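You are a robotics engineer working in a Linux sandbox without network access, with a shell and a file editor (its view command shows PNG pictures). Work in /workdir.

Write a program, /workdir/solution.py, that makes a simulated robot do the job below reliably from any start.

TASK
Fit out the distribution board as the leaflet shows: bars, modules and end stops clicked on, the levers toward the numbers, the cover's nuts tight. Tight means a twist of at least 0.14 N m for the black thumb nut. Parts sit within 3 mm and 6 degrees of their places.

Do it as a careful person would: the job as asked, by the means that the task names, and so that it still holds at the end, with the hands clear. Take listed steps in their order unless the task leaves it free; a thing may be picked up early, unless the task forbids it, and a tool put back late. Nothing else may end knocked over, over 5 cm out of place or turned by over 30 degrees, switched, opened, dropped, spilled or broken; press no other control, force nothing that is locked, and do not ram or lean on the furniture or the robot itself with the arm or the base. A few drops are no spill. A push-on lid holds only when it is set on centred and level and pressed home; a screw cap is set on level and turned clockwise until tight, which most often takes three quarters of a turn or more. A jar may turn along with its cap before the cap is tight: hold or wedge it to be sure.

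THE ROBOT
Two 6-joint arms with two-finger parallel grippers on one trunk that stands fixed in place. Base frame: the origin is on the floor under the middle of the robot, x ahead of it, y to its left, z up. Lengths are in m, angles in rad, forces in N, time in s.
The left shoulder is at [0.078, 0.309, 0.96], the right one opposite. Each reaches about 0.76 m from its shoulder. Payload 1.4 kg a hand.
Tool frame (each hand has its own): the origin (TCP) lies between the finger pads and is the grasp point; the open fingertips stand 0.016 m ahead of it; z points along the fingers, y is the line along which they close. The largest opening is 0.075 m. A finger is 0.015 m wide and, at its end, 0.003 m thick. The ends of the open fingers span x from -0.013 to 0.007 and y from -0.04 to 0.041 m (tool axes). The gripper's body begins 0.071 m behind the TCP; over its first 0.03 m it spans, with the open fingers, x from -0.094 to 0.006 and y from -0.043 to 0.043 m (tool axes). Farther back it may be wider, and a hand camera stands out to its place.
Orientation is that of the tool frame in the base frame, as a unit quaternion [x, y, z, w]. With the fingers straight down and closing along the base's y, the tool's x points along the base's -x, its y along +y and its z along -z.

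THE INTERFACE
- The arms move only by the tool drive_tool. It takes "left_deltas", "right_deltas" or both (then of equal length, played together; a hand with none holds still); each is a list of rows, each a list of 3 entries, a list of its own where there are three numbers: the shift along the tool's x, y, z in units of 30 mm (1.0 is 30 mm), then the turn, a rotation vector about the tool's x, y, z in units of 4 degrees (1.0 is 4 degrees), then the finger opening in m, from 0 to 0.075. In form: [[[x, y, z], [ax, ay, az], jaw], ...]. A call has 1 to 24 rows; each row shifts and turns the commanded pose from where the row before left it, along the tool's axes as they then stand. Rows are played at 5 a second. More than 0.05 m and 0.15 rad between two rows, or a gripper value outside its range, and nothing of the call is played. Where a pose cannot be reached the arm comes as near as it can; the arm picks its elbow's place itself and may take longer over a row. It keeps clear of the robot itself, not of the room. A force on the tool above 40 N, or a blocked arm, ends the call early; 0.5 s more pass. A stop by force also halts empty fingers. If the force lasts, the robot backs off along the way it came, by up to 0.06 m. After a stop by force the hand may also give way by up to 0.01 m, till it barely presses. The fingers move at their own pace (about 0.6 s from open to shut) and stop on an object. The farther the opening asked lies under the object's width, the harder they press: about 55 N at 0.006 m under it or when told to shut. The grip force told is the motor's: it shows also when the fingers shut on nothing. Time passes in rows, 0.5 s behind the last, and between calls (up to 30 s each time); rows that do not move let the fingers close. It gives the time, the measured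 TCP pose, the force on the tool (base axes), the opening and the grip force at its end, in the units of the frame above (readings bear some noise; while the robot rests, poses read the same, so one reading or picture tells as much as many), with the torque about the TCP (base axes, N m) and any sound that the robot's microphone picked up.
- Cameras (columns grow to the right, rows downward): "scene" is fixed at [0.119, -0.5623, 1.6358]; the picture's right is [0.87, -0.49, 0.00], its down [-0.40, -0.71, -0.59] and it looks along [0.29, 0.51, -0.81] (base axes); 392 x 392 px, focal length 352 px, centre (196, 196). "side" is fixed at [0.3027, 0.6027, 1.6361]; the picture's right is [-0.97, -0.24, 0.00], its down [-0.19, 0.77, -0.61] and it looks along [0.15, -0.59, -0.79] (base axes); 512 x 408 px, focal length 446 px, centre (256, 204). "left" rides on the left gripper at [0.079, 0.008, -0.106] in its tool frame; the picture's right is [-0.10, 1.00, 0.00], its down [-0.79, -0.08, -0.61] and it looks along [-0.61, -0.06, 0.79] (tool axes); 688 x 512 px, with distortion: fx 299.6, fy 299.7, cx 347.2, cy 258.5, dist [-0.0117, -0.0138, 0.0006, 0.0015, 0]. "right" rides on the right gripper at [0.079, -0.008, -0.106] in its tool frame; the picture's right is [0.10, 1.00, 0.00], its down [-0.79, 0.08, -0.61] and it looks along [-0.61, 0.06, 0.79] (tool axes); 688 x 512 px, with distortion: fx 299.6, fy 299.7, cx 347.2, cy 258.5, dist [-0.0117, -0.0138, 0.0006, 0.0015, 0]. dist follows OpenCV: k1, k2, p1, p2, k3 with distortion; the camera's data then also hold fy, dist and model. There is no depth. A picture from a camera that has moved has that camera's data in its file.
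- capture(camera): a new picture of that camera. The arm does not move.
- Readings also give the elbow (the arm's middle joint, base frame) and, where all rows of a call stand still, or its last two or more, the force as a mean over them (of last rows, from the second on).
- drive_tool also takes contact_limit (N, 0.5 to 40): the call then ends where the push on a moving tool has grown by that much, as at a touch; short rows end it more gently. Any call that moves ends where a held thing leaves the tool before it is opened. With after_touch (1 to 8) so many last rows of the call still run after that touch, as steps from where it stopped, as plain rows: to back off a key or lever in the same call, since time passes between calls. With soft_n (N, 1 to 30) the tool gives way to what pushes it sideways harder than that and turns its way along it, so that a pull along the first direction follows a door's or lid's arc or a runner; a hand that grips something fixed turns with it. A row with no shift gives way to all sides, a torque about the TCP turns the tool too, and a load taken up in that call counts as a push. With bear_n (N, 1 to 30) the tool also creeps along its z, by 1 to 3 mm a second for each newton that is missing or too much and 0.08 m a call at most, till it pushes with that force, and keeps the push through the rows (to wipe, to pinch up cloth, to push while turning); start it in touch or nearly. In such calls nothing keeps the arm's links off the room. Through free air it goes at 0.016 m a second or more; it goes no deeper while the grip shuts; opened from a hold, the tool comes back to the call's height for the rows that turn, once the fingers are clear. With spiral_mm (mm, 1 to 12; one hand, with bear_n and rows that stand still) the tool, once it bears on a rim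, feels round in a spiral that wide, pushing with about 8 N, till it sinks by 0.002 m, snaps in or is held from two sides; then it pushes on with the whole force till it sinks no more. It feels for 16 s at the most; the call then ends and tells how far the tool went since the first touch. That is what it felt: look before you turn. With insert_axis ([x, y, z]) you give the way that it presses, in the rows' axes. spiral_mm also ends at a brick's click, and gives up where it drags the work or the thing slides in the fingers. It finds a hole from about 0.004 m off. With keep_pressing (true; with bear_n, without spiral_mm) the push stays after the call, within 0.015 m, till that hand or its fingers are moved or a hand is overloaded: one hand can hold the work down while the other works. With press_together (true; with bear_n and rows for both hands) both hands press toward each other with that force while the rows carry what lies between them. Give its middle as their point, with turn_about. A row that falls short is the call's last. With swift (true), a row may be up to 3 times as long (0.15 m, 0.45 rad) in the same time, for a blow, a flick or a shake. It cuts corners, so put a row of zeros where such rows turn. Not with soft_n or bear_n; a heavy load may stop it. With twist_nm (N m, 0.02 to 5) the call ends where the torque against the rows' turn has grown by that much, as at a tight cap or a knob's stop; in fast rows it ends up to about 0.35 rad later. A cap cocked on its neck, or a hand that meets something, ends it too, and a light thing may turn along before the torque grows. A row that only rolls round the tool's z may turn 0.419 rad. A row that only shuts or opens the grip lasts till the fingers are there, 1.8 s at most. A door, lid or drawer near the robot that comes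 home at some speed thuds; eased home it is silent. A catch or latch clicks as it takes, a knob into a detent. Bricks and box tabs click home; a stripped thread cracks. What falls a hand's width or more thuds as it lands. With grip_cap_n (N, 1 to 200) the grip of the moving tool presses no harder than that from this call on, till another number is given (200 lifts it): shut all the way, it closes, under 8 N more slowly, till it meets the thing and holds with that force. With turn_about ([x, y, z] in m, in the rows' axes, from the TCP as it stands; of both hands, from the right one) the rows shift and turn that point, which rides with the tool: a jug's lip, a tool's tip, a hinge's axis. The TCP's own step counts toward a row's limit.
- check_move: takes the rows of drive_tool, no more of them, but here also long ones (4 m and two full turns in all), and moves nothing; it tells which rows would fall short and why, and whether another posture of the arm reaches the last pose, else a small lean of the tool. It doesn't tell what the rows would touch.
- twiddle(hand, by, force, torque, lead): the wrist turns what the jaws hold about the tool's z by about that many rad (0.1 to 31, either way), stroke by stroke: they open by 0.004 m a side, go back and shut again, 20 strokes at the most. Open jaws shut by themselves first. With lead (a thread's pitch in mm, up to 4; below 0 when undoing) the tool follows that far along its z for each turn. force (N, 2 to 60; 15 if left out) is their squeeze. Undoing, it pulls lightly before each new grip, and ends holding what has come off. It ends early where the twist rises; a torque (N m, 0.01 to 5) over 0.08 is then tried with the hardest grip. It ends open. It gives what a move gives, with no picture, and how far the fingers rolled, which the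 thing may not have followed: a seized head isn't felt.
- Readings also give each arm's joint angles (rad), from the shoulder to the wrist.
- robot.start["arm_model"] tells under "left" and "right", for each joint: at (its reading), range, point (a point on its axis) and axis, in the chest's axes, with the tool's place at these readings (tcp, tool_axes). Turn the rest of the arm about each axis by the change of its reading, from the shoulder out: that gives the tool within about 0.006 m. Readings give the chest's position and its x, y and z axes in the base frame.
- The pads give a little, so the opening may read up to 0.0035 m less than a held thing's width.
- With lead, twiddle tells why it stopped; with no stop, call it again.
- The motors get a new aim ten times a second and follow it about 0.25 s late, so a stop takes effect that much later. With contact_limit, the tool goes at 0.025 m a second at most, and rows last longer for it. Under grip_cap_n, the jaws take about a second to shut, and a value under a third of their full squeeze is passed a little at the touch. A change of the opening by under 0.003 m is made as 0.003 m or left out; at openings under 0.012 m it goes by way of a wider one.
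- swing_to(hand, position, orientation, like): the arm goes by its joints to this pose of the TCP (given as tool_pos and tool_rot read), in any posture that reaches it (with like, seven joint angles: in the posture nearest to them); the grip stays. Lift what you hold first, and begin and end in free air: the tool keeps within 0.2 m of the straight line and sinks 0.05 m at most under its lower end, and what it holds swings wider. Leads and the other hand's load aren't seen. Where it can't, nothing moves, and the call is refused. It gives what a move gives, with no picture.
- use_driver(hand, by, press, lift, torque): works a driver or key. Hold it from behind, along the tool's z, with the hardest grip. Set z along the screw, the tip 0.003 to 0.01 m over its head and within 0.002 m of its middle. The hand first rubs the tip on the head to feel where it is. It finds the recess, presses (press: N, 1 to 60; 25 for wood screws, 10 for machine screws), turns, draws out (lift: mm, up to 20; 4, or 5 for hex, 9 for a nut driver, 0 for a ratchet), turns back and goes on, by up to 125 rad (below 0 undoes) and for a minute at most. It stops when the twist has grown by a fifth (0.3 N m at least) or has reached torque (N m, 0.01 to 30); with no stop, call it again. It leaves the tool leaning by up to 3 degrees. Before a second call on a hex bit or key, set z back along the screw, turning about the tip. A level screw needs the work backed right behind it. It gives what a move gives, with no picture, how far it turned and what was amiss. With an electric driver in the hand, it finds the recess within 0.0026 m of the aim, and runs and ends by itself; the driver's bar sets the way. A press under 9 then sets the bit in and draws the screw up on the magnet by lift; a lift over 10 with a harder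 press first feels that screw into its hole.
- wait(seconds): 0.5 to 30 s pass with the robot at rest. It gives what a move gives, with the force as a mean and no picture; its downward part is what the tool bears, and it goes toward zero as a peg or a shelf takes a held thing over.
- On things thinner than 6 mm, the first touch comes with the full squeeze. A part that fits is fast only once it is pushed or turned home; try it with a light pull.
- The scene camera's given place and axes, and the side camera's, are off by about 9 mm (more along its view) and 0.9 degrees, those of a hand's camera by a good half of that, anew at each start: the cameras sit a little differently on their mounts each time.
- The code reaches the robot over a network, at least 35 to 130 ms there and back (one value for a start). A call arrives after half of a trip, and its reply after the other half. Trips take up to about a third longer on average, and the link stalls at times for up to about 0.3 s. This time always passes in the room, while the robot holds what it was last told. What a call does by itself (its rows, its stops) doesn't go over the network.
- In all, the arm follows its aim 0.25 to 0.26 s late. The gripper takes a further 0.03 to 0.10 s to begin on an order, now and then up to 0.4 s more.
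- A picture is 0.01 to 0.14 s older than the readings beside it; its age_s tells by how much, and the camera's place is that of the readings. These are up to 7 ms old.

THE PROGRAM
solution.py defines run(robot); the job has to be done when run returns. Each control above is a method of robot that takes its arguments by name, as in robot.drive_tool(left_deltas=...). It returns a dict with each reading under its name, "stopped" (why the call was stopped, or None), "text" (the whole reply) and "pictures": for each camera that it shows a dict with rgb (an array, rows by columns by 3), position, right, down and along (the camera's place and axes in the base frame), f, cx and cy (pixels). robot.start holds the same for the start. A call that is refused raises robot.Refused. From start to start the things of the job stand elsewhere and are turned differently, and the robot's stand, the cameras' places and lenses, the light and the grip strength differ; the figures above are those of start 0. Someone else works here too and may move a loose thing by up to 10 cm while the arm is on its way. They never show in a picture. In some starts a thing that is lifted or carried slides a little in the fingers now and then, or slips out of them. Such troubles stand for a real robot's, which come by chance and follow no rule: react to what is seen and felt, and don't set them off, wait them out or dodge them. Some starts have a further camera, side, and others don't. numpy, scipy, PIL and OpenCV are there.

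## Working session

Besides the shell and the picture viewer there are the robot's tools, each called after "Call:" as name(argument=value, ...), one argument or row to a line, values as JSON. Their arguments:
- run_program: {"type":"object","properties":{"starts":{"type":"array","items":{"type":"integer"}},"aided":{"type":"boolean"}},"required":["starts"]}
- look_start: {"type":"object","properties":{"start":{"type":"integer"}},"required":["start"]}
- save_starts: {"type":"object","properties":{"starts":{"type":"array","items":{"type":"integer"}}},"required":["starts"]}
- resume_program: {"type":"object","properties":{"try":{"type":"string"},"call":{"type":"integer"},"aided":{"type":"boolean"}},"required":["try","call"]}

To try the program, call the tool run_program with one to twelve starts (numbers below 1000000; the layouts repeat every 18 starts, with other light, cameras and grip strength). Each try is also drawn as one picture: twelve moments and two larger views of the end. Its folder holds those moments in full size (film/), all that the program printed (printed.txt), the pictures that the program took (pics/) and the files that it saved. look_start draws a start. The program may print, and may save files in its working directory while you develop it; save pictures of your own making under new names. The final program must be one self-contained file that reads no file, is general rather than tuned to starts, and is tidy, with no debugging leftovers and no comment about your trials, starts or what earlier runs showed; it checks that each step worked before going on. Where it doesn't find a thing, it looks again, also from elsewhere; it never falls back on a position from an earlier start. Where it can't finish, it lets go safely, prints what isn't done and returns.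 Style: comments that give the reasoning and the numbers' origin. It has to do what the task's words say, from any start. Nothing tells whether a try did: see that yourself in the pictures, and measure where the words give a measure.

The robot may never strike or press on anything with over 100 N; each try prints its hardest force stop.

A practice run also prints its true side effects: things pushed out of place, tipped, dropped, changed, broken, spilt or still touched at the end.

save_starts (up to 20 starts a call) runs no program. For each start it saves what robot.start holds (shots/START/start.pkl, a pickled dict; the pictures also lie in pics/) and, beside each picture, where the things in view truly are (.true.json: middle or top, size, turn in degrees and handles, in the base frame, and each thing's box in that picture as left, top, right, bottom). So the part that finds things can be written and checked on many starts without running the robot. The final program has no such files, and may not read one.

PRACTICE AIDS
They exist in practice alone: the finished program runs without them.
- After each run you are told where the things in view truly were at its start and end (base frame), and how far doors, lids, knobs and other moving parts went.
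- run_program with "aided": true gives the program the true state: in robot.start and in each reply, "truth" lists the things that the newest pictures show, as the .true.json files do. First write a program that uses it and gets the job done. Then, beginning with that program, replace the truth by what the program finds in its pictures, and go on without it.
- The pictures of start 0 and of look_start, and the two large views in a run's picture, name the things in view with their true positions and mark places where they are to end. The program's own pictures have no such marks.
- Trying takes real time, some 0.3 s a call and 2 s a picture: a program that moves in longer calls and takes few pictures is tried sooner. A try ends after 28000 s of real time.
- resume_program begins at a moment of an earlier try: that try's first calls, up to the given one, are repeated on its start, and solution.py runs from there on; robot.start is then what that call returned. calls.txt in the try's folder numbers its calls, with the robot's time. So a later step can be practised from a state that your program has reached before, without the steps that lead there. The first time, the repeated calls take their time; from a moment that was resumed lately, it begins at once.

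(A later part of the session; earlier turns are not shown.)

```bash
cd /workdir && cat src/i_scene.py src/h_things.py | head -c 29800
```

```text
# ---------------------------------------------------------------------------
# What is known of the scene, and how pictures improve it
# ---------------------------------------------------------------------------
def calibrate_camera(arm, shots):
    """Where the camera truly sits on the hand, from the outlines of the fingers at some openings."""
    along, pivot = arm.mount[:3, 2], arm.mount[:3, 3]
    doubt = spread(4.5, 0.4)
    doubt[:3, :3] += np.outer(along, along) * (6 * MM) ** 2
    backdrop, T = pose((0, 0, 0.6), DOWN), arm.mount
    for _ in range(2):
        T, covariance, scores = pose(T[:3, 3], arm.mount[:3, :3]), doubt, []
        for picture, jaw in shots:
            found = fit(View(picture, T), fingers_at(FINGERS, np.eye(4), jaw), [Body(PALMS[arm.side], np.eye(4))],
                        backdrop, pivot, covariance + spread(0.1, 0.01))
            T, covariance = inv(found.move) @ T, found.covariance
            scores.append(found.score)
    if np.median(scores) < 0.5:
        raise Trouble("the %s camera does not show its fingers clearly" % arm.name)
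    arm.mount = T


def pose_doubt(thing, shift, turn):
    """The covariance of a loose thing's pose, from so many mm and degrees in the ways in which it is free."""
    return spread((shift, shift, 0.01), (0.01, 0.01, turn)) if thing.flat else spread(shift, 1.5 * turn)


def merit(thing, edges, colours):
    """How well a thing suits a picture, 2 at the most. Off the bare table white suits anywhere, so there the colours
    count only as far as the edges bear them out."""
    return edges + (colours if thing.flat else min(colours, edges + 0.2))


def swivelled(grip, degrees):
    """A grip in which the thing has turned about the pads."""
    return twisted(grip, np.concatenate([np.zeros(3), degrees * DEG * Y]), PAD)


class Scene:
    def __init__(self, robot):
        self.calibration = Calibration()
        left, right = self.arms = [Arm(robot, name, self.calibration) for name in ("left", "right")]
        left.other, right.other = right, left
        self.base = Thing(BASE_KIND, self.calibration.board())
        self.fixtures = []  # the busbar's stand, the leaflet and the robot's own platform
        self.table_low, self.table_high = np.array([-0.3, -0.6]), np.array([0.38, 0.6])  # in the board's frame
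        self.things = []
        self.surveyed = False  # nothing has gone missing since the last look over the table
        self.letdowns = []  # the arm and the tool's pose of each step that has failed

    def view(self, arm, picture=None):
        """A new picture of a hand's camera."""
        view = View(picture or arm.picture(), None)
        view.arm, view.q, view.jaw = arm, arm.q, arm.width
        view.other_q, view.other_jaw = arm.other.q, arm.other.width
        self.place_camera(view)
        return view

    def place_camera(self, view):
        arm = view.arm
        tool, other = self.calibration.tool(arm.side, view.q), self.calibration.tool(-arm.side, view.other_q)
        view.T = tool @ arm.mount
        arm.carry()
        view.hand = (fingers_at(FINGER_MASKS, tool, view.jaw) + fingers_at(FINGER_MASKS, other, view.other_jaw)
                     + [Body(PALMS[arm.side], tool), Body(PALMS[-arm.side], other)])

    def board_parts(self):
        return [self.base] + [thing for thing in self.things if thing.fitted]

    def anchor(self, view):
        """Learn the arm's errors from the base and the parts fitted to it."""
        calibration, pivot = self.calibration, self.base.T[:3, 3]
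        calibration.move_to(view.arm.side, view.q)
        self.place_camera(view)
        H = -calibration.sensitivity(view.arm.side, view.q, pivot)
        prior = H @ calibration.P @ H.T + spread(0.1, 0.02)
        found = fit(view, self.board_parts(), [t for t in self.things if not t.fitted], TABLE, pivot, prior, True)
        if found.score > 0.45 and found.count > 60:
            calibration.learn(H, prior, found.twist, found.covariance)
            self.place_camera(view)
        return found

    def sight_base(self, view, guesses, doubt):
        """The best fit of the base from some guesses of its pose, as a sighting for the calibration; or None."""
        fits = [(fit(view, [Body(BASE, T)], [], TABLE, T[:3, 3], spread(20, 5), True, search=doubt), T) for T in guesses]
        fits = [(found.score, found, T) for found, T in fits if found.count > 120 and found.score > 0.52]
        if fits:
            _, found, T = max(fits, key=lambda entry: entry[0])
            return view.arm.side, view.q, view.arm.mount @ inv(view.T) @ found.move @ T, found.covariance
        return None

    def calibrate(self, views):
        """Find the base in the survey's views, and from that the errors of both arms."""
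        sightings = {}
        for view in views:
            self.place_camera(view)
            if any(seen.arm is view.arm for seen in sightings):
                # The slots in the rail repeat every 18 mm, so a fit can catch one slot off.
                guesses = [self.base.T @ pose((0, dy * MM, 0)) for dy in (0, 18, -18)]
            else:
                table = TableMap([view], TABLE, (0.3, -0.45), (0.75, 0.45))
                guesses = [T for _, T in table.candidates(BASE_KIND, BASE_KIND.rests[0], 4, angles=np.arange(-24, 25, 3) * DEG)]
            sighting = self.sight_base(view, guesses, spread((8, 8, 10), 1.5))
            if sighting:
                sightings[view] = sighting
                self.calibration.refit(sightings.values())
                self.base.T = self.calibration.board()
        if len({view.arm for view in sightings}) < 2:
            raise Trouble("the base is not seen by both hands")
        for view in views:
            self.place_camera(view)
        again = [self.sight_base(view, [self.base.T], spread(3, 0.5)) for view in views]
        self.calibration.refit([sighting for sighting in again if sighting])
        self.base.T = self.calibration.board()
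        self.calibration.fix_board()

    def others(self, thing):
        return [other for other in [self.base] + self.fixtures + self.things if other is not thing]

    def best_views(self, views, thing, count):
        """The views that show a thing largest and least hidden."""
        others, ranked = self.others(thing), []
        points = apply(thing.T, thing.shape.points[::max(1, len(thing.shape.points) // 25)])
        for view in views:
            rays = points - view.T[:3, 3]
            reach = np.linalg.norm(rays, axis=1)
            rays /= reach[:, None]
            shown = view.inside(view.project(points), 6) & (rays @ view.T[:3, 2] > 0.4)
            if shown.mean() > 0.5:
                shown &= cast(others + view.hand, view.T[:3, 3], rays, TABLE)[0] > reach - 3 * MM
                ranked.append((shown.mean() ** 2 / reach.mean(), view))
        return [view for worth, view in sorted(ranked, key=lambda entry: -entry[0])[:count] if worth > 0.4]

    def try_pose(self, views, kind, T, flat=True):
        """Refine a guess in the best views. Gives the thing and its merit."""
        thing = Thing(kind, T)
        thing.flat = flat
        views, others = self.best_views(views, thing, 3), self.others(None)
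        doubt, scores = pose_doubt(thing, 4, min(8.0, 0.35 / kind.shape.radius)), [(0.0, 1e-3)]
        for view in views + views[:1] * (not flat):
            pivot = thing.middle()
            prior = doubt + spread(1.2, 0.3)
            found = fit(view, [thing], others, TABLE, pivot, prior)
            colours, shown = colour_match(view, Body(kind.shape, found.move @ thing.T), others)
            scores.append((merit(thing, found.score, colours), shown + 0.05))
            if found.score > 0.4:
                gain = doubt @ np.linalg.inv(prior)
                thing.T = twisted(thing.T, gain @ found.twist, pivot)
                doubt = doubt - gain @ (prior - found.covariance) @ gain.T + pose_doubt(thing, 0.5, 0.5)
        scores, weights = np.transpose(scores)
        return thing, float(scores @ weights / weights.sum())

    def try_propped(self, views, thing):
        """A thing that lies on the base or the stand is higher than on the table, and may lean: try some ways."""
        long_axis = thing.T[:3, np.argmax(thing.shape.high - thing.shape.low)]
        tried = []
        for lean in (0, 25, -25):
            T = twisted(thing.T, np.concatenate([3 * MM * Z, long_axis * lean * DEG]), thing.middle())
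            while clearance([Body(thing.shape, T)], [self.base] + self.fixtures[:1]) < -2 * MM:
                T = shifted(T, 2 * MM * Z)
            tried.append(self.try_pose(views, thing.kind, T, False))
        return max(tried, key=lambda entry: entry[1])

    def forget(self, thing):
        self.things.remove(thing)
        self.surveyed = False

    def missing(self, kind):
        return kind.count - sum(thing.kind is kind for thing in self.things)

    def search(self, views, kinds, tumbled, rests=slice(None), in_base=False, enough=1.2):
        """Add the missing things of some kinds. Kinds that look alike compete for each place."""
        if not any(self.missing(kind) for kind in kinds):
            return
        taken, tried = self.things + self.fixtures[1:] + [self.base] * (not in_base), []
        table = TableMap(views, self.base.T, self.table_low, self.table_high, taken)
        for kind in kinds:
            for k, rest in enumerate(kind.rests + kind.tumbles if tumbled else kind.rests[rests]) if self.missing(kind) else ():
                guesses = table.candidates(kind, rest, self.missing(kind) + 2, taken)
                for T in (T for score, T in guesses if score > 0.55 * guesses[0][0]):
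                    thing, score = self.try_pose(views, kind, T)
                    if in_base and clearance([thing], [self.base] + self.fixtures[:1]) < -1 * MM:
                        thing, score = self.try_propped(views, thing)
                    tried.append((thing, score - 0.05 * (k >= len(kind.rests))))
        for thing, score in sorted(tried, key=lambda entry: -entry[1]):
            if score > enough and self.missing(thing.kind) and all(overlap(thing, other) < 0.3 for other in self.things):
                self.things.append(thing)
                thing.score = score
                self.reconsider(self.best_views(views, thing, 6), thing, 0.03)

    def agreement(self, views, body, others):
        """How well edges and colours agree with a body that is already in place, 2 at the most."""
        scores = [fit(view, [body], others, TABLE, body.middle(), spread(1.0, 0.5)).score + colour_match(view, body, others)[0]
                  for view in views]
        return sum(scores) / max(len(scores), 1)

    def reconsider(self, views, thing, margin):
        """Change a thing for a look-alike that suits the views better by a margin. Gives whether it changed."""
        others = self.others(thing)
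        best, change = self.agreement(views, thing, others) + margin, None
        if DEBUG and len(views) == 1 and look_alikes(thing): print('   * alike %s %.2f' % (thing.kind.name, best - margin), *['%s %.2f' % (kind.name[:3], self.agreement(views, Body(kind.shape, T), others)) for kind, T in look_alikes(thing)])
        for kind, T in look_alikes(thing):
            if kind is thing.kind or self.missing(kind) or any(t.kind is kind and not t.fitted for t in self.things):
                score = self.agreement(views, Body(kind.shape, T), others)
                if score > best:
                    best, change = score, (kind, T)
        if change:
            if DEBUG: print('   reconsidered', thing.kind.name, change[0].name, best)
            kind, thing.T = change
            if kind is not thing.kind and not self.missing(kind):
                twin = next(t for t in self.things if t.kind is kind and not t.fitted)
                twin.kind, twin.shape = thing.kind, thing.shape
            thing.kind, thing.shape = kind, kind.shape
        return bool(change)

    def find_fixtures(self, views):
        """The table's edges, the leaflet behind the board, and the stand in front of it."""
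        table = TableMap(views, self.base.T, self.table_low, self.table_high)
        wood = table.layer(0, WOOD) > 210
        xs, ys = table.places[:, 0, 0], table.places[0, :, 1]
        rows, columns = xs[wood.mean(1) > 0.2], ys[wood.mean(0) > 0.15]
        self.table_low, self.table_high = np.array([rows[0], columns[0]]), np.array([rows[-1], columns[-1]])
        # The leaflet is 0.4 m wide and leans back by 20 degrees from a line 0.3 m behind the board's middle.
        bare = np.convolve(wood[(xs > 0.31) & (xs < 0.34)].mean(0), np.ones(int(0.4 / table.CELL)), "same")
        y = ys[np.where(np.abs(ys) < 0.1, bare, np.inf).argmin()] / MM
        leaflet = Shape([Solid([(x, y + dy, z) for x, z in ((297, 0), (405, 310), (480, 0)) for dy in (-220, 220)], "unknown")], 8)
        stand = Body(REST, self.base.T @ pose((-0.135, 0, 0)))
        for view in self.best_views(views, stand, 2):
            found = fit(view, [stand], [self.base], TABLE, stand.middle(), spread((3, 3, 0.3), (0.1, 0.1, 2)))
            if found.score > 0.4:
                stand.T = found.move @ stand.T
        self.fixtures = [stand, Body(leaflet, self.base.T), Body(PLATFORM, np.eye(4))]

    def find_things(self, views, tumbled):
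        """Make sure of the loose things that are known, and look for the others. `tumbled`: they may have fallen."""
        for thing in [thing for thing in self.things if not thing.fitted]:
            self.things.remove(thing)
            again, score = self.try_pose(views, thing.kind, thing.T, thing.flat)
            if score > 1.3:
                self.things.append(again)
                again.score = score
        breakers = [KINDS[band + " breaker"] for band in ("yellow", "blue", "red", "green")]
        self.search(views, [KINDS["cover"]], tumbled)
        self.search(views, breakers, False, slice(1))
        self.search(views, [KINDS["busbar"]], tumbled, in_base=True, enough=1.0)
        for names, more in ((("blue bar", "green bar"), []), (("main switch", "leakage breaker", "blank module"), breakers),
                            (("end stop", "cable entry", "thumb nut"), [])):
            self.search(views, [KINDS[name] for name in names] + more * tumbled, tumbled)
        self.search(views, list(KINDS.values()), tumbled, in_base=tumbled, enough=1.0)

    def locate(self, view, thing, shift=3.0, turn=4.0):
        """Measure a loose thing anew; it may be so many mm and degrees from where it is believed. Gives its score."""
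        calibration, pivot, others = self.calibration, thing.middle(), self.others(thing)
        H = -calibration.sensitivity(view.arm.side, view.q, pivot)
        doubt = pose_doubt(thing, shift, turn)
        prior = H @ calibration.P @ H.T + doubt + spread(0.1, 0.05)
        found = fit(view, [thing], others, TABLE, pivot, prior)
        colours, shown = colour_match(view, Body(thing.shape, found.move @ thing.T), others)
        if found.score > 0.4 and found.score + colours > 0.9:
            calibration.learn(H, prior, found.twist, found.covariance)
            thing.T = twisted(thing.T, doubt @ np.linalg.solve(prior, found.twist), pivot)
            if view.arm.other.held is thing:
                view.arm.other.grip = view.arm.other.first_grip = inv(view.arm.other.tool()) @ thing.T
            self.place_camera(view)
        if DEBUG: print('   locate', thing.kind.name, 'edges %.2f/%d colours %.2f shown %.2f' % (found.score, found.count, colours, shown), found.twist[:3] / MM, found.twist[3:] / DEG)
        return merit(thing, found.score, colours)

    def locate_offered(self, view):
        """Measure the thing in the other hand, which may have swivelled unseen by that hand's own camera."""
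        giver, options = view.arm.other, []
        thing, others = giver.held, self.others(giver.held)
        for angle in range(-30, 31, 10):
            T = giver.tool() @ swivelled(giver.grip, angle)
            found = fit(view, [Body(thing.shape, T)], others, TABLE, apply(T, thing.shape.middle), spread(4, 4))
            options.append((found.score + colour_match(view, Body(thing.shape, found.move @ T), others)[0] - 0.003 * abs(angle), found.move @ T))
        score, T = max(options, key=lambda entry: entry[0])
        if DEBUG: print('   * offered', *['%.2f' % entry[0] for entry in options])
        if score < 1.1:
            raise Trouble("the %s hand does not see the %s" % (view.arm.name, thing.kind.name))
        giver.grip = giver.first_grip = inv(giver.tool()) @ T
        giver.grip_doubt = 1.5
        giver.carry()

    def fit_held(self, view, grip, doubt):
        """The best grip within about `doubt` mm or degrees of a given one, and its score. The flat jaws leave a thing
        little freedom but to slide and swivel."""
        thing, tool = view.arm.held, view.T @ inv(view.arm.mount)
        body, axes = Body(thing.shape, tool @ grip), np.kron(np.eye(2), tool[:3, :3])
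        pivot = body.middle()
        prior = axes @ spread((doubt, 0.4, doubt), np.array([0.4, 1.4, 0.4]) * doubt) @ axes.T
        found = fit(view, [body], self.others(thing), TABLE, pivot, moved_covariance(prior, apply(tool, PAD), pivot))
        # Only its apparent size tells its distance, and bevelled edges make that 0.3 mm unsure. So a change of
        # distance is believed as far as the thing is seen to have slid across the picture too.
        ray, twist = pivot - view.T[:3, 3], found.twist.copy()
        along = (twist[:3] @ unit(ray)) * unit(ray)
        unsure, slid = 0.3 * MM * norm(ray) / thing.shape.radius, norm(twist[:3] - along) + 0.3 * MM
        twist[:3] -= along * unsure ** 2 / (unsure ** 2 + slid ** 2)
        return found.score, inv(tool) @ twisted(body.T, twist, pivot)

    def locate_held(self, view):
        """Measure how the thing sits in the hand. One picture leaves some of that open, so the grip as it was first
        known is kept in mind until another suits the picture clearly better: then the thing has slid."""
        arm = view.arm
        colours, shown = colour_match(view, arm.held, self.others(arm.held))
        shown /= max(colour_match(view, arm.held, [])[1], 1e-3)
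        if shown < 0.55:
            return
        score, grip = self.fit_held(view, arm.first_grip, arm.grip_doubt)
        tries = [self.fit_held(view, swivelled(arm.grip, angle), 5.0) for angle in ((0,) if score > 0.4 else (0, -20, 20))]
        # Seen end on, a swivelled thing looks much the same, so the larger the swivel, the more proof it needs.
        other_score, other = max(((found - 0.5 * norm(twist_between(arm.grip, T)[3:]), T) for found, T in tries), key=lambda entry: entry[0])
        if DEBUG: print('   held', arm.held.kind.name, 'edges %.2f/0 colours %.2f shown %.2f' % (score, colours, shown), grip_change(arm.first_grip, grip), 'wide %.2f' % other_score, grip_change(arm.first_grip, other))
        if other_score > max(score + 0.1, 0.42) and shown > 0.93:  # the edge of what hides it would pass for its own
            if DEBUG: print('   * slid', grip_change(arm.first_grip, other), '%.2f %.2f' % (score, other_score))
            arm.grip = arm.first_grip = other
            arm.grip_doubt = 1.5
        elif score > 0.4:
            arm.grip = grip
        arm.carry()


# ---------------------------------------------------------------------------
# Kinds of things, and finding them on the table
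# ---------------------------------------------------------------------------
HALF_TURN = pose(R=rz(math.pi))
UPRIGHT, ON_TOP = [np.eye(3)], [rx(math.pi)]
ON_FLANK, ON_FACE = [rx(90 * DEG), rx(-90 * DEG)], [ry(90 * DEG), ry(-90 * DEG)]
# A module that has fallen may also rest on the edges of its nose and of a shoulder, or on its lever.
ON_EDGES, ON_LEVER = [ry(129.8 * DEG), ry(-128.7 * DEG)], [ry(170.4 * DEG)]


class Kind:
    """A shape, how many there are, the ways in which it usually lies, those in which it may lie after a fall, and the
    turns that leave it the same."""

    def __init__(self, name, count, shape, rests, tumbles=(), same=()):
        self.name, self.count, self.shape = name, count, shape
        self.same = [np.eye(4)] + list(same)
        self.rests, self.tumbles = [self.resting(R) for R in rests], [self.resting(R) for R in tumbles]

    def resting(self, R):
        """Its pose when it lies in this way on the plane z = 0, with its middle over the origin."""
        middle = R @ self.shape.middle
        return pose((-middle[0], -middle[1], -(self.shape.corners @ R[2]).min()), R)


BASE_KIND = Kind("base", 1, BASE, UPRIGHT)
KINDS = {kind.name: kind for kind in (
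    [Kind("cover", 1, COVER, UPRIGHT, [], [HALF_TURN])]
    + [Kind(band + " breaker", BANDS[2:].count(band), make_module(18, band), UPRIGHT + ON_FLANK, ON_FACE + ON_EDGES + ON_LEVER)
       for band in ("yellow", "blue", "red", "green")]
    + [Kind(band + " bar", 1, make_bar(band), UPRIGHT + ON_FACE[:1], ON_TOP, [HALF_TURN]) for band in ("blue", "green")]
    + [Kind("main switch", 1, make_module(36, "red"), UPRIGHT + ON_FLANK, ON_FACE + ON_EDGES + ON_LEVER),
       Kind("leakage breaker", 1, make_module(36, "black"), UPRIGHT + ON_FLANK, ON_FACE + ON_EDGES + ON_LEVER),
       Kind("blank module", 1, make_module(18, None), UPRIGHT + ON_FLANK[:1], ON_FACE[:1] + ON_EDGES[:1] + ON_TOP, [HALF_TURN]),
       Kind("busbar", 1, BUSBAR, UPRIGHT + ON_FACE[:1], [], [HALF_TURN]),
       Kind("end stop", 2, STOP, UPRIGHT + ON_FLANK[:1], ON_FACE[:1] + ON_TOP, [HALF_TURN]),
       Kind("cable entry", 2, ENTRY, UPRIGHT + ON_FACE[:1], ON_FLANK[:1], [HALF_TURN]),
       Kind("thumb nut", 2, NUT, UPRIGHT, ON_TOP)])}


class Thing(Body):
    def __init__(self, kind, T):
        super().__init__(kind.shape, T)
        self.kind = kind
        self.fitted = False
        self.flat = True  # it lies on the bare table, which tells its height and tilt


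def is_bar(thing):
    return thing.kind.name.endswith(" bar")


def look_alikes(thing):
    """Other kinds and poses that would fill nearly the same outline."""
    shape = thing.shape
    if shape is BUSBAR:  # its pins repeat every 18 mm
        return [(thing.kind, thing.T @ pose((0, y * MM, 0))) for y in (-18, 18)]
    if shape.high[2] > 0.072:  # a module with a lever: the other way round, or with another colour
        return [(kind, thing.T @ turn) for kind in KINDS.values() for turn in (np.eye(4), HALF_TURN)
                if np.allclose(kind.shape.high, shape.high) and (kind is not thing.kind or turn is HALF_TURN)]
    return []


def footprint(body):
    return cv2.convexHull(apply(body.T, body.shape.corners)[:, :2].astype(np.float32))[:, 0]


def overlap(a, b):
    """The share of the smaller footprint that lies in the other."""
    a, b = footprint(a) / MM, footprint(b) / MM
    return cv2.intersectConvexConvex(a, b)[0] / min(cv2.contourArea(a), cv2.contourArea(b))


class TableMap:
    """The colours that some views show at each place and height over the table, on a grid in the frame T.

    What the hands and the known bodies hide or explain is left out. Beside the table all counts as bare.
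    """

    CELL, BORDER = 2 * MM, 30

    def __init__(self, views, T, low, high, known=()):
        self.views, self.T, self.low, self.layers = views, T, np.array(low) - self.BORDER * self.CELL, {}
        high = np.array(high) + self.BORDER * self.CELL
        self.places = np.moveaxis(np.mgrid[self.low[0]:high[0]:self.CELL, self.low[1]:high[1]:self.CELL], 0, -1)
        self.beside = np.pad(np.zeros(np.array(self.places.shape[:2]) - 2 * self.BORDER, bool), self.BORDER, constant_values=True)
        self.free = [self.uncovered(view, known) for view in views]

    def uncovered(self, view, known):
        coarse = np.mgrid[2:view.size[1]:6, 2:view.size[0]:6][::-1]
        eye, rays = view.T[:3, 3], view.rays(coarse.reshape(2, -1).T)
        owner = cast(view.hand + list(known), eye, rays, shifted(TABLE, -9 * Z))[3]
        # The floor would pass for a dark thing, so beyond the table's edge only plain white counts.
        cell = (apply(inv(self.T), eye + rays * cast([], eye, rays, TABLE)[0][:, None])[:, :2] - self.low) / self.CELL
        on_table = ((cell > self.BORDER) & (cell < np.array(self.beside.shape) - self.BORDER)).all(1)
        free = (owner < 0) & (on_table | (colour_chances(view)[WHITE, coarse[1], coarse[0]].ravel() > 235))
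        free = cv2.erode(free.reshape(coarse.shape[1:]).astype(np.uint8), np.ones((2, 2), np.uint8))
        return cv2.resize(free, tuple(view.size.tolist()), interpolation=cv2.INTER_NEAREST)

    def layer(self, level, family):
        """The mean chance (0 to 255) of a family at a height of so many cells. Wood counts if any view shows it."""
        if (level, family) not in self.layers:
            shape = self.places.shape[:2]
            # Every fourth cell is projected and the rest filled in between.
            P = apply(self.T, np.insert(self.places[::4, ::4] + 1.5 * self.CELL, 2, level * self.CELL, axis=2))
            total, weights = np.zeros(shape, np.float32), np.full(shape, 1e-3, np.float32)
            for view, free in zip(self.views, self.free):
                ray = P - view.T[:3, 3]
                reach = np.linalg.norm(ray, axis=2)
                # Near and steep views are sharper and less often blocked.
                weight = (ray[..., 2] / reach) ** 2 * (0.3 / reach) * (ray @ view.T[:3, 2] > 0.5 * reach)
                fine = cv2.resize(np.dstack([view.project(P), weight]).astype(np.float32), None, fx=4, fy=4)[:shape[0], :shape[1]]
                uv = np.ascontiguousarray(fine[..., :2])
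                weight = fine[..., 2] * cv2.remap(free, uv, None, cv2.INTER_NEAREST)
                seen = cv2.remap(colour_chances(view)[family], uv, None, cv2.INTER_LINEAR)
                total = np.maximum(total, seen * (weight > 0.05)) if family == WOOD else total + seen * weight
                weights += weight
            total = np.where(self.beside | (weights < 0.05), 200, total) if family == WOOD else total / weights
            self.layers[level, family] = total.astype(np.uint8)
        return self.layers[level, family]

    def candidates(self, kind, rest, count, taken=(), angles=None):
        """The likeliest poses of a thing that lies in a given way: its top's colours, with wood all round."""
        body = Body(kind.shape, rest)
        corners = apply(rest, kind.shape.corners)
        half = corners.max(0)[:2]
        step = max(1.5 * MM, math.sqrt(4 * half[0] * half[1] / 400))
        xs, ys = (np.arange(-(h // step + 0.5), h // step + 1) * step for h in half + 5 * MM)
        xy = np.stack(np.meshgrid(xs, ys), -1).reshape(-1, 2)
        eye = 20 * Z
        rays = np.column_stack([xy, np.zeros(len(xy))]) - eye
        rays /= np.linalg.norm(rays, axis=1, keepdims=True)
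        dist, paint, _, owner = cast([body], eye, rays, np.eye(4))
        level = np.round((eye[2] + dist * rays[:, 2]) / self.CELL).astype(int)
        family = FAMILY[paint]
        gap = kind.shape.depth(apply(inv(rest), np.column_stack([xy, np.full(len(xy), corners[:, 2].mean())])))
        use = np.where(owner == 0, True, gap > 2.5 * MM)
        xy, level, family = xy[use], level[use], family[use]
        # Few heights, and at most 40 samples of a family, keep the search quick.
        for value in np.unique(level):
            if (level == value).sum() < 4:
                family[level == value] = -1
        rng = np.random.default_rng(0)
        groups = [rng.permutation(np.nonzero(family == f)[0]) for f in np.unique(family[family >= 0])]
        weights = np.array([len(group) ** 0.3 for group in groups])
        groups = [group[:40] for group in groups]

        # Only places near enough of its most telling colour, and outside the things found so far, are tried.
        key = max(set(family) - {WOOD, -1}, key=lambda f: (f > BLACK and f != BRASS, (family == f).sum()))
        mine = np.nonzero(family == key)[0]
        near = int(np.linalg.norm(xy[mine], axis=1).min() / self.CELL) + 3
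        likely = cv2.blur(self.layer(int(np.median(level[mine])), key), (3, 3)) > 60
        likely = cv2.dilate(likely.astype(np.uint8), np.ones((2 * near + 1,) * 2, np.uint8))
        likely[self.beside] = 0
        for thing in taken:
            outline = footprint(Body(thing.shape, inv(self.T) @ thing.T))
            cv2.fillConvexPoly(likely, ((outline - self.low) / self.CELL).astype(np.int32)[:, ::-1], 0)
        stride = 1 if kind.shape.radius < 0.025 else 2 if kind.shape.radius < 0.1 else 3
        cells = np.argwhere(likely[::stride, ::stride]) * stride
        if angles is None:
            whole = 2 * math.pi / (len(kind.same) if abs(rest[2, 2]) > 0.9 else 1)
            angles = np.arange(0, whole, min(15 * DEG, 6 * MM / norm(half))) if kind.shape is not NUT else np.zeros(1)
        columns = likely.shape[1]
        flat, scores = cells @ (columns, 1), np.ones((len(angles), len(cells)), np.float32)
        for angle, score in zip(angles, scores):
            shifts = np.round(xy @ rz(angle)[:2, :2].T / self.CELL).astype(int) @ (columns, 1)
            # A product over the families: each of them has to be there.
            for group, weight in zip(groups, weights / weights.sum()):
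                total = sum(self.layer(level[i], family[i]).take(flat + shifts[i], mode="clip").astype(np.uint16) for i in group)
                score *= (0.02 + total / (255 * len(group))) ** weight
        found = []
        for _ in range(count if len(cells) else 0):
            here = np.linalg.norm(cells - cells[scores.max(0).argmax()], axis=1) * self.CELL < max(0.02, half.min())
            local, best = scores[:, here], scores.max()
            # A nearly square thing may suit a place at several ang
```

```bash
cd /workdir && cat src/i_scene.py src/h_things.py | tail -c +29801
```

```text
les.
            for _ in range(3):
                a, k = np.unravel_index(local.argmax(), local.shape)
                if local[a, k] > max(0.25, 0.88 * best):
                    found.append((local[a, k], self.T @ pose((*self.places[tuple(cells[here][k])], 0), rz(angles[a])) @ rest))
                local[np.cos(angles - angles[a]) > 0.6] = 0
            scores[:, here] = 0
        return found
```

Call:
run_program(
  starts=[110,111,112,113,114,115,116,117,118,119],
  aided=true,
)

```text
start 110: the program ran to its end; ended at 2088 s after 971 calls; force stops 0; side effects: none; picture: runs/050_start110/film.png
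truly, at the start (base frame, m): black cable entry middle [0.374, 0.367, 0.751], turned 3.0 degrees; black cable entry middle [0.346, -0.332, 0.751], turned -145.0 degrees; copper busbar middle [0.528, -0.023, 0.748], turned -90.0 degrees; board cover middle [0.668, -0.044, 0.771], turned -91.0 degrees; wide red main switch middle [0.466, 0.326, 0.758], turned 146.0 degrees; wide black leakage breaker middle [0.687, -0.342, 0.758], turned -114.0 degrees; yellow band breaker middle [0.544, 0.169, 0.778], turned -88.0 degrees; blue band breaker middle [0.435, 0.218, 0.778], turned -85.0 degrees; blue band breaker middle [0.556, -0.306, 0.778], turned -73.0 degrees; red band breaker middle [0.394, -0.23, 0.778], turned -90.0 degrees; green band breaker middle [0.544, 0.225, 0.778], turned -63.0 degrees; red band breaker middle [0.375, 0.14, 0.778], turned -92.0 degrees; green band breaker middle [0.374, -0.278, 0.778], turned -92.0 degrees; plain blank module middle [0.552, -0.25, 0.775], turned -80.0 degrees; grey end stop middle [0.741, 0.245, 0.745], turned -106.0 degrees; black thumb nut middle [0.67, 0.238, 0.747], turned 4.0 degrees
truly, at the end (base frame, m): black cable entry middle [0.407, 0.02, 0.755], turned -90.0 degrees; black cable entry middle [0.407, -0.1, 0.755], turned -90.0 degrees; copper busbar middle [0.417, -0.38, 0.743], turned -90.0 degrees; board cover middle [0.668, -0.044, 0.771], turned -91.0 degrees; wide red main switch middle [0.209, 0.288, 0.778], turned 71.0 degrees; wide black leakage breaker middle [0.687, -0.341, 0.758], turned -115.0 degrees; yellow band breaker middle [0.544, 0.169, 0.778], turned -88.0 degrees; blue band breaker middle [0.461, 0.2, 0.778], turned -86.0 degrees; blue band breaker middle [0.556, -0.306, 0.778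], turned -73.0 degrees; red band breaker middle [0.394, -0.231, 0.778], turned -88.0 degrees; green band breaker middle [0.544, 0.225, 0.778], turned -63.0 degrees; red band breaker middle [0.375, 0.14, 0.778], turned -92.0 degrees; green band breaker middle [0.374, -0.278, 0.778], turned -92.0 degrees; plain blank module middle [0.552, -0.25, 0.775], turned -80.0 degrees; grey end stop middle [0.741, 0.245, 0.745], turned -106.0 degrees; black thumb nut middle [0.67, 0.238, 0.747], turned 4.0 degrees

start 111: the program ran to its end; ended at 2521 s after 1430 calls; force stops 0; side effects: none; picture: runs/050_start111/film.png
truly, at the start (base frame, m): black cable entry middle [0.421, 0.22, 0.751], turned 25.0 degrees; black cable entry middle [0.501, -0.472, 0.751], turned 170.0 degrees; copper busbar middle [0.439, -0.119, 0.743], turned -85.0 degrees; board cover middle [0.722, -0.133, 0.771], turned -86.0 degrees; wide red main switch middle [0.749, 0.105, 0.758], turned 38.0 degrees; wide black leakage breaker middle [0.644, -0.482, 0.758], turned -76.0 degrees; yellow band breaker middle [0.626, 0.073, 0.778], turned -90.0 degrees; blue band breaker middle [0.436, 0.1, 0.778], turned -92.0 degrees; blue band breaker middle [0.623, -0.368, 0.778], turned -81.0 degrees; red band breaker middle [0.488, -0.323, 0.778], turned -99.0 degrees; green band breaker middle [0.615, 0.154, 0.778], turned -66.0 degrees; red band breaker middle [0.496, 0.05, 0.778], turned -84.0 degrees; green band breaker middle [0.456, -0.384, 0.778], turned -83.0 degrees; plain blank module middle [0.78, -0.388, 0.749], turned -127.0 degrees; grey end stop middle [0.631, 0.25, 0.745], turned 103.0 degrees; black thumb nut middle [0.556, 0.226, 0.747], turned -139.0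 degrees
truly, at the end (base frame, m): black cable entry middle [0.457, -0.08, 0.755], turned -90.0 degrees; black cable entry middle [0.457, -0.2, 0.755], turned -90.0 degrees; copper busbar middle [0.442, -0.125, 0.743], turned -87.0 degrees; board cover middle [0.722, -0.133, 0.771], turned -86.0 degrees; wide red main switch middle [0.535, -0.05, 0.785], turned -90.0 degrees; wide black leakage breaker middle [0.567, -0.252, 0.785], turned 67.0 degrees; yellow band breaker middle [0.535, -0.113, 0.785], turned -90.0 degrees; blue band breaker middle [0.535, -0.131, 0.785], turned -90.0 degrees; blue band breaker middle [0.535, -0.149, 0.785], turned -90.0 degrees; red band breaker middle [0.535, -0.167, 0.785], turned -90.0 degrees; green band breaker middle [0.47, -0.376, 0.778], turned 89.0 degrees; red band breaker middle [0.535, -0.203, 0.785], turned -90.0 degrees; green band breaker middle [0.535, -0.185, 0.785], turned -90.0 degrees; plain blank module middle [0.78, -0.388, 0.749], turned -127.0 degrees; grey end stop middle [0.631, 0.25, 0.745], turned 103.0 degrees; black thumb nut middle [0.556, 0.226, 0.747], turned -139.0 degrees

start 112: the program ran to its end; ended at 2292 s after 1352 calls; force stops 0; side effects: none; picture: runs/050_start112/film.png
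truly, at the start (base frame, m): black cable entry middle [0.463, 0.163, 0.751], turned -124.0 degrees; black cable entry middle [0.518, -0.41, 0.751], turned 37.0 degrees; copper busbar middle [0.328, -0.201, 0.743], turned -145.0 degrees; board cover middle [0.678, -0.09, 0.771], turned -90.0 degrees; wide red main switch middle [0.668, 0.165, 0.758], turned 149.0 degrees; wide black leakage breaker middle [0.613, -0.428, 0.758], turned 107.0 degrees; yellow band breaker middle [0.547, 0.089, 0.778], turned -103.0 degrees; blue band breaker middle [0.376, 0.194, 0.778], turned -72.0 degrees; blue band breaker middle [0.576, -0.332, 0.778], turned -75.0 degrees; red band breaker middle [0.379, -0.286, 0.778], turned -93.0 degrees; green band breaker middle [0.537, 0.176, 0.778], turned -74.0 degrees; red band breaker middle [0.431, 0.104, 0.778], turned -100.0 degrees; green band breaker middle [0.449, -0.336, 0.778], turned -77.0 degrees; plain blank module middle [0.483, -0.27, 0.775], turned -97.0 degrees; grey end stop middle [0.568, 0.288, 0.745], turned 70.0 degrees; black thumb nut middle [0.323, 0.039, 0.747], turned 170.0 degrees
truly, at the end (base frame, m): black cable entry middle [0.407, -0.03, 0.755], turned -90.0 degrees; black cable entry middle [0.407, -0.15, 0.755], turned 90.0 degrees; copper busbar middle [0.448, -0.116, 0.796], turned 90.0 degrees; board cover middle [0.485, -0.09, 0.797], turned -90.0 degrees; wide red main switch middle [0.485, 0.0, 0.785], turned -91.0 degrees; wide black leakage breaker middle [0.485, -0.036, 0.785], turned -91.0 degrees; yellow band breaker middle [0.485, -0.063, 0.785], turned -91.0 degrees; blue band breaker middle [0.485, -0.081, 0.785], turned -90.0 degrees; blue band breaker middle [0.485, -0.099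, 0.785], turned -90.0 degrees; red band breaker middle [0.485, -0.117, 0.785], turned -90.0 degrees; green band breaker middle [0.485, -0.171, 0.785], turned -90.0 degrees; red band breaker middle [0.485, -0.153, 0.785], turned -90.0 degrees; green band breaker middle [0.485, -0.135, 0.785], turned -90.0 degrees; plain blank module middle [0.485, -0.189, 0.782], turned 90.0 degrees; grey end stop middle [0.485, 0.023, 0.767], turned -90.0 degrees; black thumb nut middle [0.485, 0.043, 0.817], turned 134.0 degrees

start 113: the program ran to its end; ended at 3044 s after 1815 calls; force stops 0; side effects: none; picture: runs/050_start113/film.png
truly, at the start (base frame, m): black cable entry middle [0.488, 0.306, 0.751], turned -152.0 degrees; black cable entry middle [0.667, -0.323, 0.751], turned 83.0 degrees; copper busbar middle [0.303, -0.063, 0.743], turned 97.0 degrees; board cover middle [0.682, -0.049, 0.771], turned -88.0 degrees; wide red main switch middle [0.735, 0.225, 0.758], turned -168.0 degrees; wide black leakage breaker middle [0.499, -0.363, 0.758], turned 15.0 degrees; yellow band breaker middle [0.55, 0.136, 0.778], turned -100.0 degrees; blue band breaker middle [0.433, 0.234, 0.778], turned -85.0 degrees; blue band breaker middle [0.616, -0.281, 0.778], turned -88.0 degrees; red band breaker middle [0.432, -0.224, 0.778], turned -109.0 degrees; green band breaker middle [0.539, 0.207, 0.778], turned -72.0 degrees; red band breaker middle [0.425, 0.183, 0.778], turned -95.0 degrees; green band breaker middle [0.455, -0.288, 0.778], turned -89.0 degrees; plain blank module middle [0.54, -0.236, 0.775], turned -93.0 degrees; grey end stop middle [0.65, 0.167, 0.745], turned -81.0 degrees; black thumb nut middle [0.307, 0.049, 0.747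], turned 23.0 degrees
truly, at the end (base frame, m): black cable entry middle [0.407, 0.02, 0.755], turned 90.0 degrees; black cable entry middle [0.663, -0.351, 0.756], turned 83.0 degrees; copper busbar middle [0.449, -0.068, 0.796], turned -90.0 degrees; board cover middle [0.486, -0.04, 0.797], turned -90.0 degrees; wide red main switch middle [0.485, 0.05, 0.785], turned -90.0 degrees; wide black leakage breaker middle [0.485, 0.014, 0.785], turned -90.0 degrees; yellow band breaker middle [0.485, -0.013, 0.785], turned -90.0 degrees; blue band breaker middle [0.485, -0.031, 0.785], turned -90.0 degrees; blue band breaker middle [0.485, -0.049, 0.785], turned -90.0 degrees; red band breaker middle [0.485, -0.067, 0.785], turned -89.0 degrees; green band breaker middle [0.485, -0.121, 0.785], turned -90.0 degrees; red band breaker middle [0.485, -0.103, 0.785], turned -90.0 degrees; green band breaker middle [0.485, -0.085, 0.785], turned -89.0 degrees; plain blank module middle [0.485, -0.139, 0.782], turned -90.0 degrees; grey end stop middle [0.485, 0.073, 0.767], turned 89.0 degrees; black thumb nut middle [0.485, 0.093, 0.817], turned -9.0 degrees

start 114: the program ran to its end; ended at 2197 s after 1215 calls; force stops 0; side effects: board breaker4 is still touched; picture: runs/050_start114/film.png
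truly, at the start (base frame, m): black cable entry middle [0.45, 0.359, 0.751], turned -178.0 degrees; black cable entry middle [0.599, -0.262, 0.751], turned 146.0 degrees; copper busbar middle [0.435, 0.017, 0.748], turned -75.0 degrees; board cover middle [0.676, 0.019, 0.771], turned 83.0 degrees; wide red main switch middle [0.669, 0.294, 0.758], turned -98.0 degrees; wide black leakage breaker middle [0.701, -0.226, 0.758], turned 17.0 degrees; yellow band breaker middle [0.583, 0.211, 0.778], turned -83.0 degrees; blue band breaker middle [0.398, 0.244, 0.778], turned -90.0 degrees; blue band breaker middle [0.591, -0.175, 0.778], turned -97.0 degrees; red band breaker middle [0.45, -0.184, 0.778], turned -83.0 degrees; green band breaker middle [0.516, 0.254, 0.778], turned -88.0 degrees; red band breaker middle [0.427, 0.205, 0.778], turned -83.0 degrees; green band breaker middle [0.423, -0.235, 0.778], turned -97.0 degrees; plain blank module middle [0.319, -0.117, 0.749], turned -159.0 degrees; grey end stop middle [0.449, 0.455, 0.745], turned -9.0 degrees; black thumb nut middle [0.339, 0.35, 0.747], turned 158.0 degrees
truly, at the end (base frame, m): black cable entry middle [0.407, 0.07, 0.755], turned 90.0 degrees; black cable entry middle [0.407, -0.05, 0.755], turned -90.0 degrees; copper busbar middle [0.389, -0.327, 0.743], turned 90.0 degrees; board cover middle [0.676, 0.019, 0.771], turned 83.0 degrees; wide red main switch middle [0.485, 0.1, 0.785], turned -90.0 degrees; wide black leakage breaker middle [0.485, 0.064, 0.785], turned -90.0 degrees; yellow band breaker middle [0.485, 0.037, 0.785], turned -90.0 degrees; blue band breaker middle [0.485, 0.019, 0.785], turned -90.0 degrees; blue band breaker middle [0.485, 0.001, 0.785], turned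 -90.0 degrees; red band breaker middle [0.485, -0.017, 0.785], turned -90.0 degrees; green band breaker middle [0.155, 0.066, 0.097], turned 21.0 degrees; red band breaker middle [0.485, -0.053, 0.785], turned -90.0 degrees; green band breaker middle [0.485, -0.035, 0.785], turned -90.0 degrees; plain blank module middle [0.485, -0.089, 0.782], turned -90.0 degrees; grey end stop middle [0.485, 0.123, 0.767], turned -90.0 degrees; black thumb nut middle [0.339, 0.35, 0.747], turned 158.0 degrees

start 115: the program ran to its end; ended at 1723 s after 832 calls; force stops 0; side effects: board rcd on the floor; picture: runs/050_start115/film.png
truly, at the start (base frame, m): black cable entry middle [0.53, 0.2, 0.751], turned 167.0 degrees; black cable entry middle [0.359, -0.371, 0.751], turned 172.0 degrees; copper busbar middle [0.35, -0.04, 0.755], turned -90.0 degrees; board cover middle [0.678, -0.04, 0.771], turned -90.0 degrees; wide red main switch middle [0.698, 0.206, 0.758], turned 36.0 degrees; wide black leakage breaker middle [0.499, -0.393, 0.758], turned -100.0 degrees; yellow band breaker middle [0.534, 0.149, 0.778], turned -107.0 degrees; blue band breaker middle [0.428, 0.248, 0.778], turned -58.0 degrees; blue band breaker middle [0.558, -0.313, 0.778], turned -81.0 degrees; red band breaker middle [0.409, -0.245, 0.778], turned -89.0 degrees; green band breaker middle [0.57, 0.244, 0.778], turned -97.0 degrees; red band breaker middle [0.416, 0.175, 0.778], turned -95.0 degrees; green band breaker middle [0.353, -0.298, 0.778], turned -103.0 degrees; plain blank module middle [0.547, -0.264, 0.749], turned 0.0 degrees; grey end stop middle [0.514, 0.326, 0.745], turned -78.0 degrees; black thumb nut middle [0.349, 0.23, 0.747], turned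 37.0 degrees
truly, at the end (base frame, m): black cable entry middle [0.407, 0.02, 0.755], turned 90.0 degrees; black cable entry middle [0.407, -0.1, 0.755], turned -90.0 degrees; copper busbar middle [0.35, -0.04, 0.755], turned -90.0 degrees; board cover middle [0.678, -0.04, 0.771], turned -90.0 degrees; wide red main switch middle [0.485, 0.05, 0.785], turned -90.0 degrees; wide black leakage breaker middle [0.141, -0.997, 0.018], turned 35.0 degrees; yellow band breaker middle [0.514, 0.156, 0.778], turned -113.0 degrees; blue band breaker middle [0.428, 0.248, 0.778], turned -58.0 degrees; blue band breaker middle [0.558, -0.313, 0.778], turned -81.0 degrees; red band breaker middle [0.41, -0.243, 0.778], turned -91.0 degrees; green band breaker middle [0.57, 0.244, 0.778], turned -97.0 degrees; red band breaker middle [0.416, 0.175, 0.778], turned -95.0 degrees; green band breaker middle [0.35, -0.27, 0.778], turned -80.0 degrees; plain blank module middle [0.547, -0.264, 0.749], turned 0.0 degrees; grey end stop middle [0.514, 0.326, 0.745], turned -78.0 degrees; black thumb nut middle [0.349, 0.23, 0.747], turned 37.0 degrees

start 116: the program ran to its end; ended at 2174 s after 1239 calls; force stops 0; side effects: none; picture: runs/050_start116/film.png
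truly, at the start (base frame, m): black cable entry middle [0.441, 0.386, 0.751], turned -167.0 degrees; black cable entry middle [0.72, -0.318, 0.751], turned -52.0 degrees; copper busbar middle [0.444, -0.032, 0.748], turned 90.0 degrees; board cover middle [0.689, 0.05, 0.771], turned 91.0 degrees; wide red main switch middle [0.631, 0.365, 0.758], turned 56.0 degrees; wide black leakage breaker middle [0.719, -0.206, 0.758], turned 60.0 degrees; yellow band breaker middle [0.536, 0.158, 0.778], turned -78.0 degrees; blue band breaker middle [0.394, 0.251, 0.778], turned -114.0 degrees; blue band breaker middle [0.59, -0.296, 0.778], turned -89.0 degrees; red band breaker middle [0.426, -0.248, 0.778], turned -84.0 degrees; green band breaker middle [0.515, 0.207, 0.778], turned -89.0 degrees; red band breaker middle [0.393, 0.174, 0.778], turned -65.0 degrees; green band breaker middle [0.479, -0.336, 0.778], turned -72.0 degrees; plain blank module middle [0.605, -0.223, 0.749], turned 152.0 degrees; grey end stop middle [0.491, 0.278, 0.745], turned 16.0 degrees; black thumb nut middle [0.75, 0.234, 0.747], turned 170.0 degrees
truly, at the end (base frame, m): black cable entry middle [0.407, 0.02, 0.755], turned 90.0 degrees; black cable entry middle [0.407, -0.1, 0.755], turned 90.0 degrees; copper busbar middle [0.318, 0.34, 0.743], turned 90.0 degrees; board cover middle [0.689, 0.05, 0.771], turned 91.0 degrees; wide red main switch middle [0.485, 0.05, 0.785], turned -90.0 degrees; wide black leakage breaker middle [0.485, 0.014, 0.785], turned -90.0 degrees; yellow band breaker middle [0.485, -0.013, 0.785], turned -90.0 degrees; blue band breaker middle [0.485, -0.031, 0.785], turned -90.0 degrees; blue band breaker middle [0.485, -0.049, 0.785], turned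 -90.0 degrees; red band breaker middle [0.498, -0.069, 0.787], turned -88.0 degrees; green band breaker middle [0.515, 0.207, 0.778], turned -89.0 degrees; red band breaker middle [0.393, 0.174, 0.778], turned -65.0 degrees; green band breaker middle [0.432, -0.382, 0.778], turned 122.0 degrees; plain blank module middle [0.605, -0.223, 0.749], turned 152.0 degrees; grey end stop middle [0.491, 0.278, 0.745], turned 16.0 degrees; black thumb nut middle [0.75, 0.234, 0.747], turned 170.0 degrees

start 117: the program ran to its end; ended at 2977 s after 1554 calls; force stops 0; side effects: board breaker4 on the floor; picture: runs/050_start117/film.png
truly, at the start (base frame, m): black cable entry middle [0.324, 0.104, 0.751], turned -179.0 degrees; black cable entry middle [0.337, -0.346, 0.751], turned 68.0 degrees; copper busbar middle [0.52, -0.102, 0.75], turned -90.0 degrees; board cover middle [0.679, -0.026, 0.771], turned -96.0 degrees; wide red main switch middle [0.398, 0.391, 0.758], turned 157.0 degrees; wide black leakage breaker middle [0.541, -0.375, 0.758], turned -133.0 degrees; yellow band breaker middle [0.531, 0.167, 0.778], turned -98.0 degrees; blue band breaker middle [0.39, 0.226, 0.778], turned -111.0 degrees; blue band breaker middle [0.545, -0.29, 0.778], turned -89.0 degrees; red band breaker middle [0.345, -0.221, 0.778], turned -68.0 degrees; green band breaker middle [0.513, 0.239, 0.778], turned -74.0 degrees; red band breaker middle [0.36, 0.151, 0.778], turned -82.0 degrees; green band breaker middle [0.432, -0.28, 0.778], turned -89.0 degrees; plain blank module middle [0.648, -0.237, 0.749], turned 152.0 degrees; grey end stop middle [0.691, 0.183, 0.745], turned -100.0 degrees; black thumb nut middle [0.596, 0.32, 0.747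], turned 115.0 degrees
truly, at the end (base frame, m): black cable entry middle [0.407, 0.019, 0.755], turned 90.0 degrees; black cable entry middle [0.407, -0.1, 0.755], turned -90.0 degrees; copper busbar middle [0.317, 0.076, 0.743], turned -157.0 degrees; board cover middle [0.679, -0.026, 0.771], turned -96.0 degrees; wide red main switch middle [0.485, 0.05, 0.785], turned -90.0 degrees; wide black leakage breaker middle [0.485, 0.014, 0.785], turned -90.0 degrees; yellow band breaker middle [0.485, -0.013, 0.785], turned -90.0 degrees; blue band breaker middle [0.485, -0.031, 0.785], turned -90.0 degrees; blue band breaker middle [0.485, -0.049, 0.785], turned -90.0 degrees; red band breaker middle [0.485, -0.067, 0.785], turned -90.0 degrees; green band breaker middle [-0.129, -0.44, 0.009], turned -102.0 degrees; red band breaker middle [0.485, -0.103, 0.785], turned -90.0 degrees; green band breaker middle [0.485, -0.085, 0.785], turned -90.0 degrees; plain blank module middle [0.485, -0.139, 0.782], turned -90.0 degrees; grey end stop middle [0.691, 0.183, 0.745], turned -100.0 degrees; black thumb nut middle [0.596, 0.32, 0.747], turned 115.0 degrees

start 118: the program ran to its end; ended at 2221 s after 1083 calls; force stops 0; side effects: board breaker4 on the floor; picture: runs/050_start118/film.png
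truly, at the start (base frame, m): black cable entry middle [0.539, 0.339, 0.751], turned -157.0 degrees; black cable entry middle [0.39, -0.407, 0.751], turned 16.0 degrees; copper busbar middle [0.385, 0.003, 0.75], turned 74.0 degrees; board cover middle [0.675, -0.031, 0.771], turned -92.0 degrees; wide red main switch middle [0.412, 0.317, 0.758], turned -144.0 degrees; wide black leakage breaker middle [0.668, -0.305, 0.758], turned 89.0 degrees; yellow band breaker middle [0.577, 0.149, 0.778], turned -88.0 degrees; blue band breaker middle [0.439, 0.221, 0.778], turned -78.0 degrees; blue band breaker middle [0.533, -0.293, 0.778], turned -90.0 degrees; red band breaker middle [0.377, -0.224, 0.778], turned -102.0 degrees; green band breaker middle [0.587, 0.235, 0.778], turned -65.0 degrees; red band breaker middle [0.42, 0.144, 0.778], turned -91.0 degrees; green band breaker middle [0.365, -0.321, 0.778], turned -118.0 degrees; plain blank module middle [0.582, -0.382, 0.775], turned -101.0 degrees; grey end stop middle [0.708, 0.269, 0.745], turned -76.0 degrees; black thumb nut middle [0.298, 0.146, 0.747], turned -84.0 degrees
truly, at the end (base frame, m): black cable entry middle [0.407, 0.02, 0.755], turned 90.0 degrees; black cable entry middle [0.407, -0.1, 0.755], turned 90.0 degrees; copper busbar middle [0.39, 0.005, 0.743], turned 90.0 degrees; board cover middle [0.675, -0.031, 0.771], turned -92.0 degrees; wide red main switch middle [0.485, 0.05, 0.785], turned -90.0 degrees; wide black leakage breaker middle [0.316, 0.09, 0.778], turned -89.0 degrees; yellow band breaker middle [0.485, -0.013, 0.785], turned -89.0 degrees; blue band breaker middle [0.485, -0.031, 0.785], turned -90.0 degrees; blue band breaker middle [0.485, -0.049, 0.785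], turned -90.0 degrees; red band breaker middle [0.485, -0.067, 0.785], turned -90.0 degrees; green band breaker middle [0.476, 0.47, 0.009], turned 12.0 degrees; red band breaker middle [0.485, -0.103, 0.785], turned -90.0 degrees; green band breaker middle [0.485, -0.085, 0.785], turned -90.0 degrees; plain blank module middle [0.582, -0.382, 0.775], turned -101.0 degrees; grey end stop middle [0.708, 0.269, 0.745], turned -76.0 degrees; black thumb nut middle [0.298, 0.146, 0.747], turned -84.0 degrees

start 119: the program ran to its end; ended at 2075 s after 1217 calls; force stops 0; side effects: none; picture: runs/050_start119/film.png
truly, at the start (base frame, m): black cable entry middle [0.698, 0.19, 0.751], turned 124.0 degrees; black cable entry middle [0.478, -0.363, 0.751], turned 86.0 degrees; copper busbar middle [0.35, -0.04, 0.755], turned -90.0 degrees; board cover middle [0.67, -0.038, 0.771], turned -89.0 degrees; wide red main switch middle [0.326, 0.3, 0.758], turned -175.0 degrees; wide black leakage breaker middle [0.61, -0.351, 0.758], turned 119.0 degrees; yellow band breaker middle [0.536, 0.161, 0.778], turned -108.0 degrees; blue band breaker middle [0.405, 0.203, 0.778], turned -80.0 degrees; blue band breaker middle [0.573, -0.289, 0.778], turned -91.0 degrees; red band breaker middle [0.425, -0.238, 0.778], turned -83.0 degrees; green band breaker middle [0.527, 0.243, 0.778], turned -94.0 degrees; red band breaker middle [0.416, 0.151, 0.778], turned -100.0 degrees; green band breaker middle [0.444, -0.291, 0.778], turned -95.0 degrees; plain blank module middle [0.334, -0.331, 0.749], turned -134.0 degrees; grey end stop middle [0.423, 0.363, 0.745], turned 1.0 degrees; black thumb nut middle [0.493, 0.342, 0.747], turned -53.0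 degrees
truly, at the end (base frame, m): black cable entry middle [0.407, 0.02, 0.755], turned -90.0 degrees; black cable entry middle [0.407, -0.101, 0.755], turned -90.0 degrees; copper busbar middle [0.448, -0.069, 0.796], turned -90.0 degrees; board cover middle [0.486, -0.04, 0.797], turned -90.0 degrees; wide red main switch middle [0.485, 0.05, 0.785], turned -90.0 degrees; wide black leakage breaker middle [0.485, 0.014, 0.785], turned -90.0 degrees; yellow band breaker middle [0.485, -0.013, 0.785], turned -90.0 degrees; blue band breaker middle [0.485, -0.031, 0.785], turned -90.0 degrees; blue band breaker middle [0.485, -0.049, 0.785], turned -90.0 degrees; red band breaker middle [0.485, -0.067, 0.785], turned -90.0 degrees; green band breaker middle [0.485, -0.121, 0.785], turned -90.0 degrees; red band breaker middle [0.485, -0.103, 0.785], turned -90.0 degrees; green band breaker middle [0.485, -0.085, 0.785], turned -90.0 degrees; plain blank module middle [0.485, -0.139, 0.782], turned -90.0 degrees; grey end stop middle [0.485, -0.153, 0.767], turned 90.0 degrees; black thumb nut middle [0.485, 0.093, 0.817], turned -82.0 degrees
```

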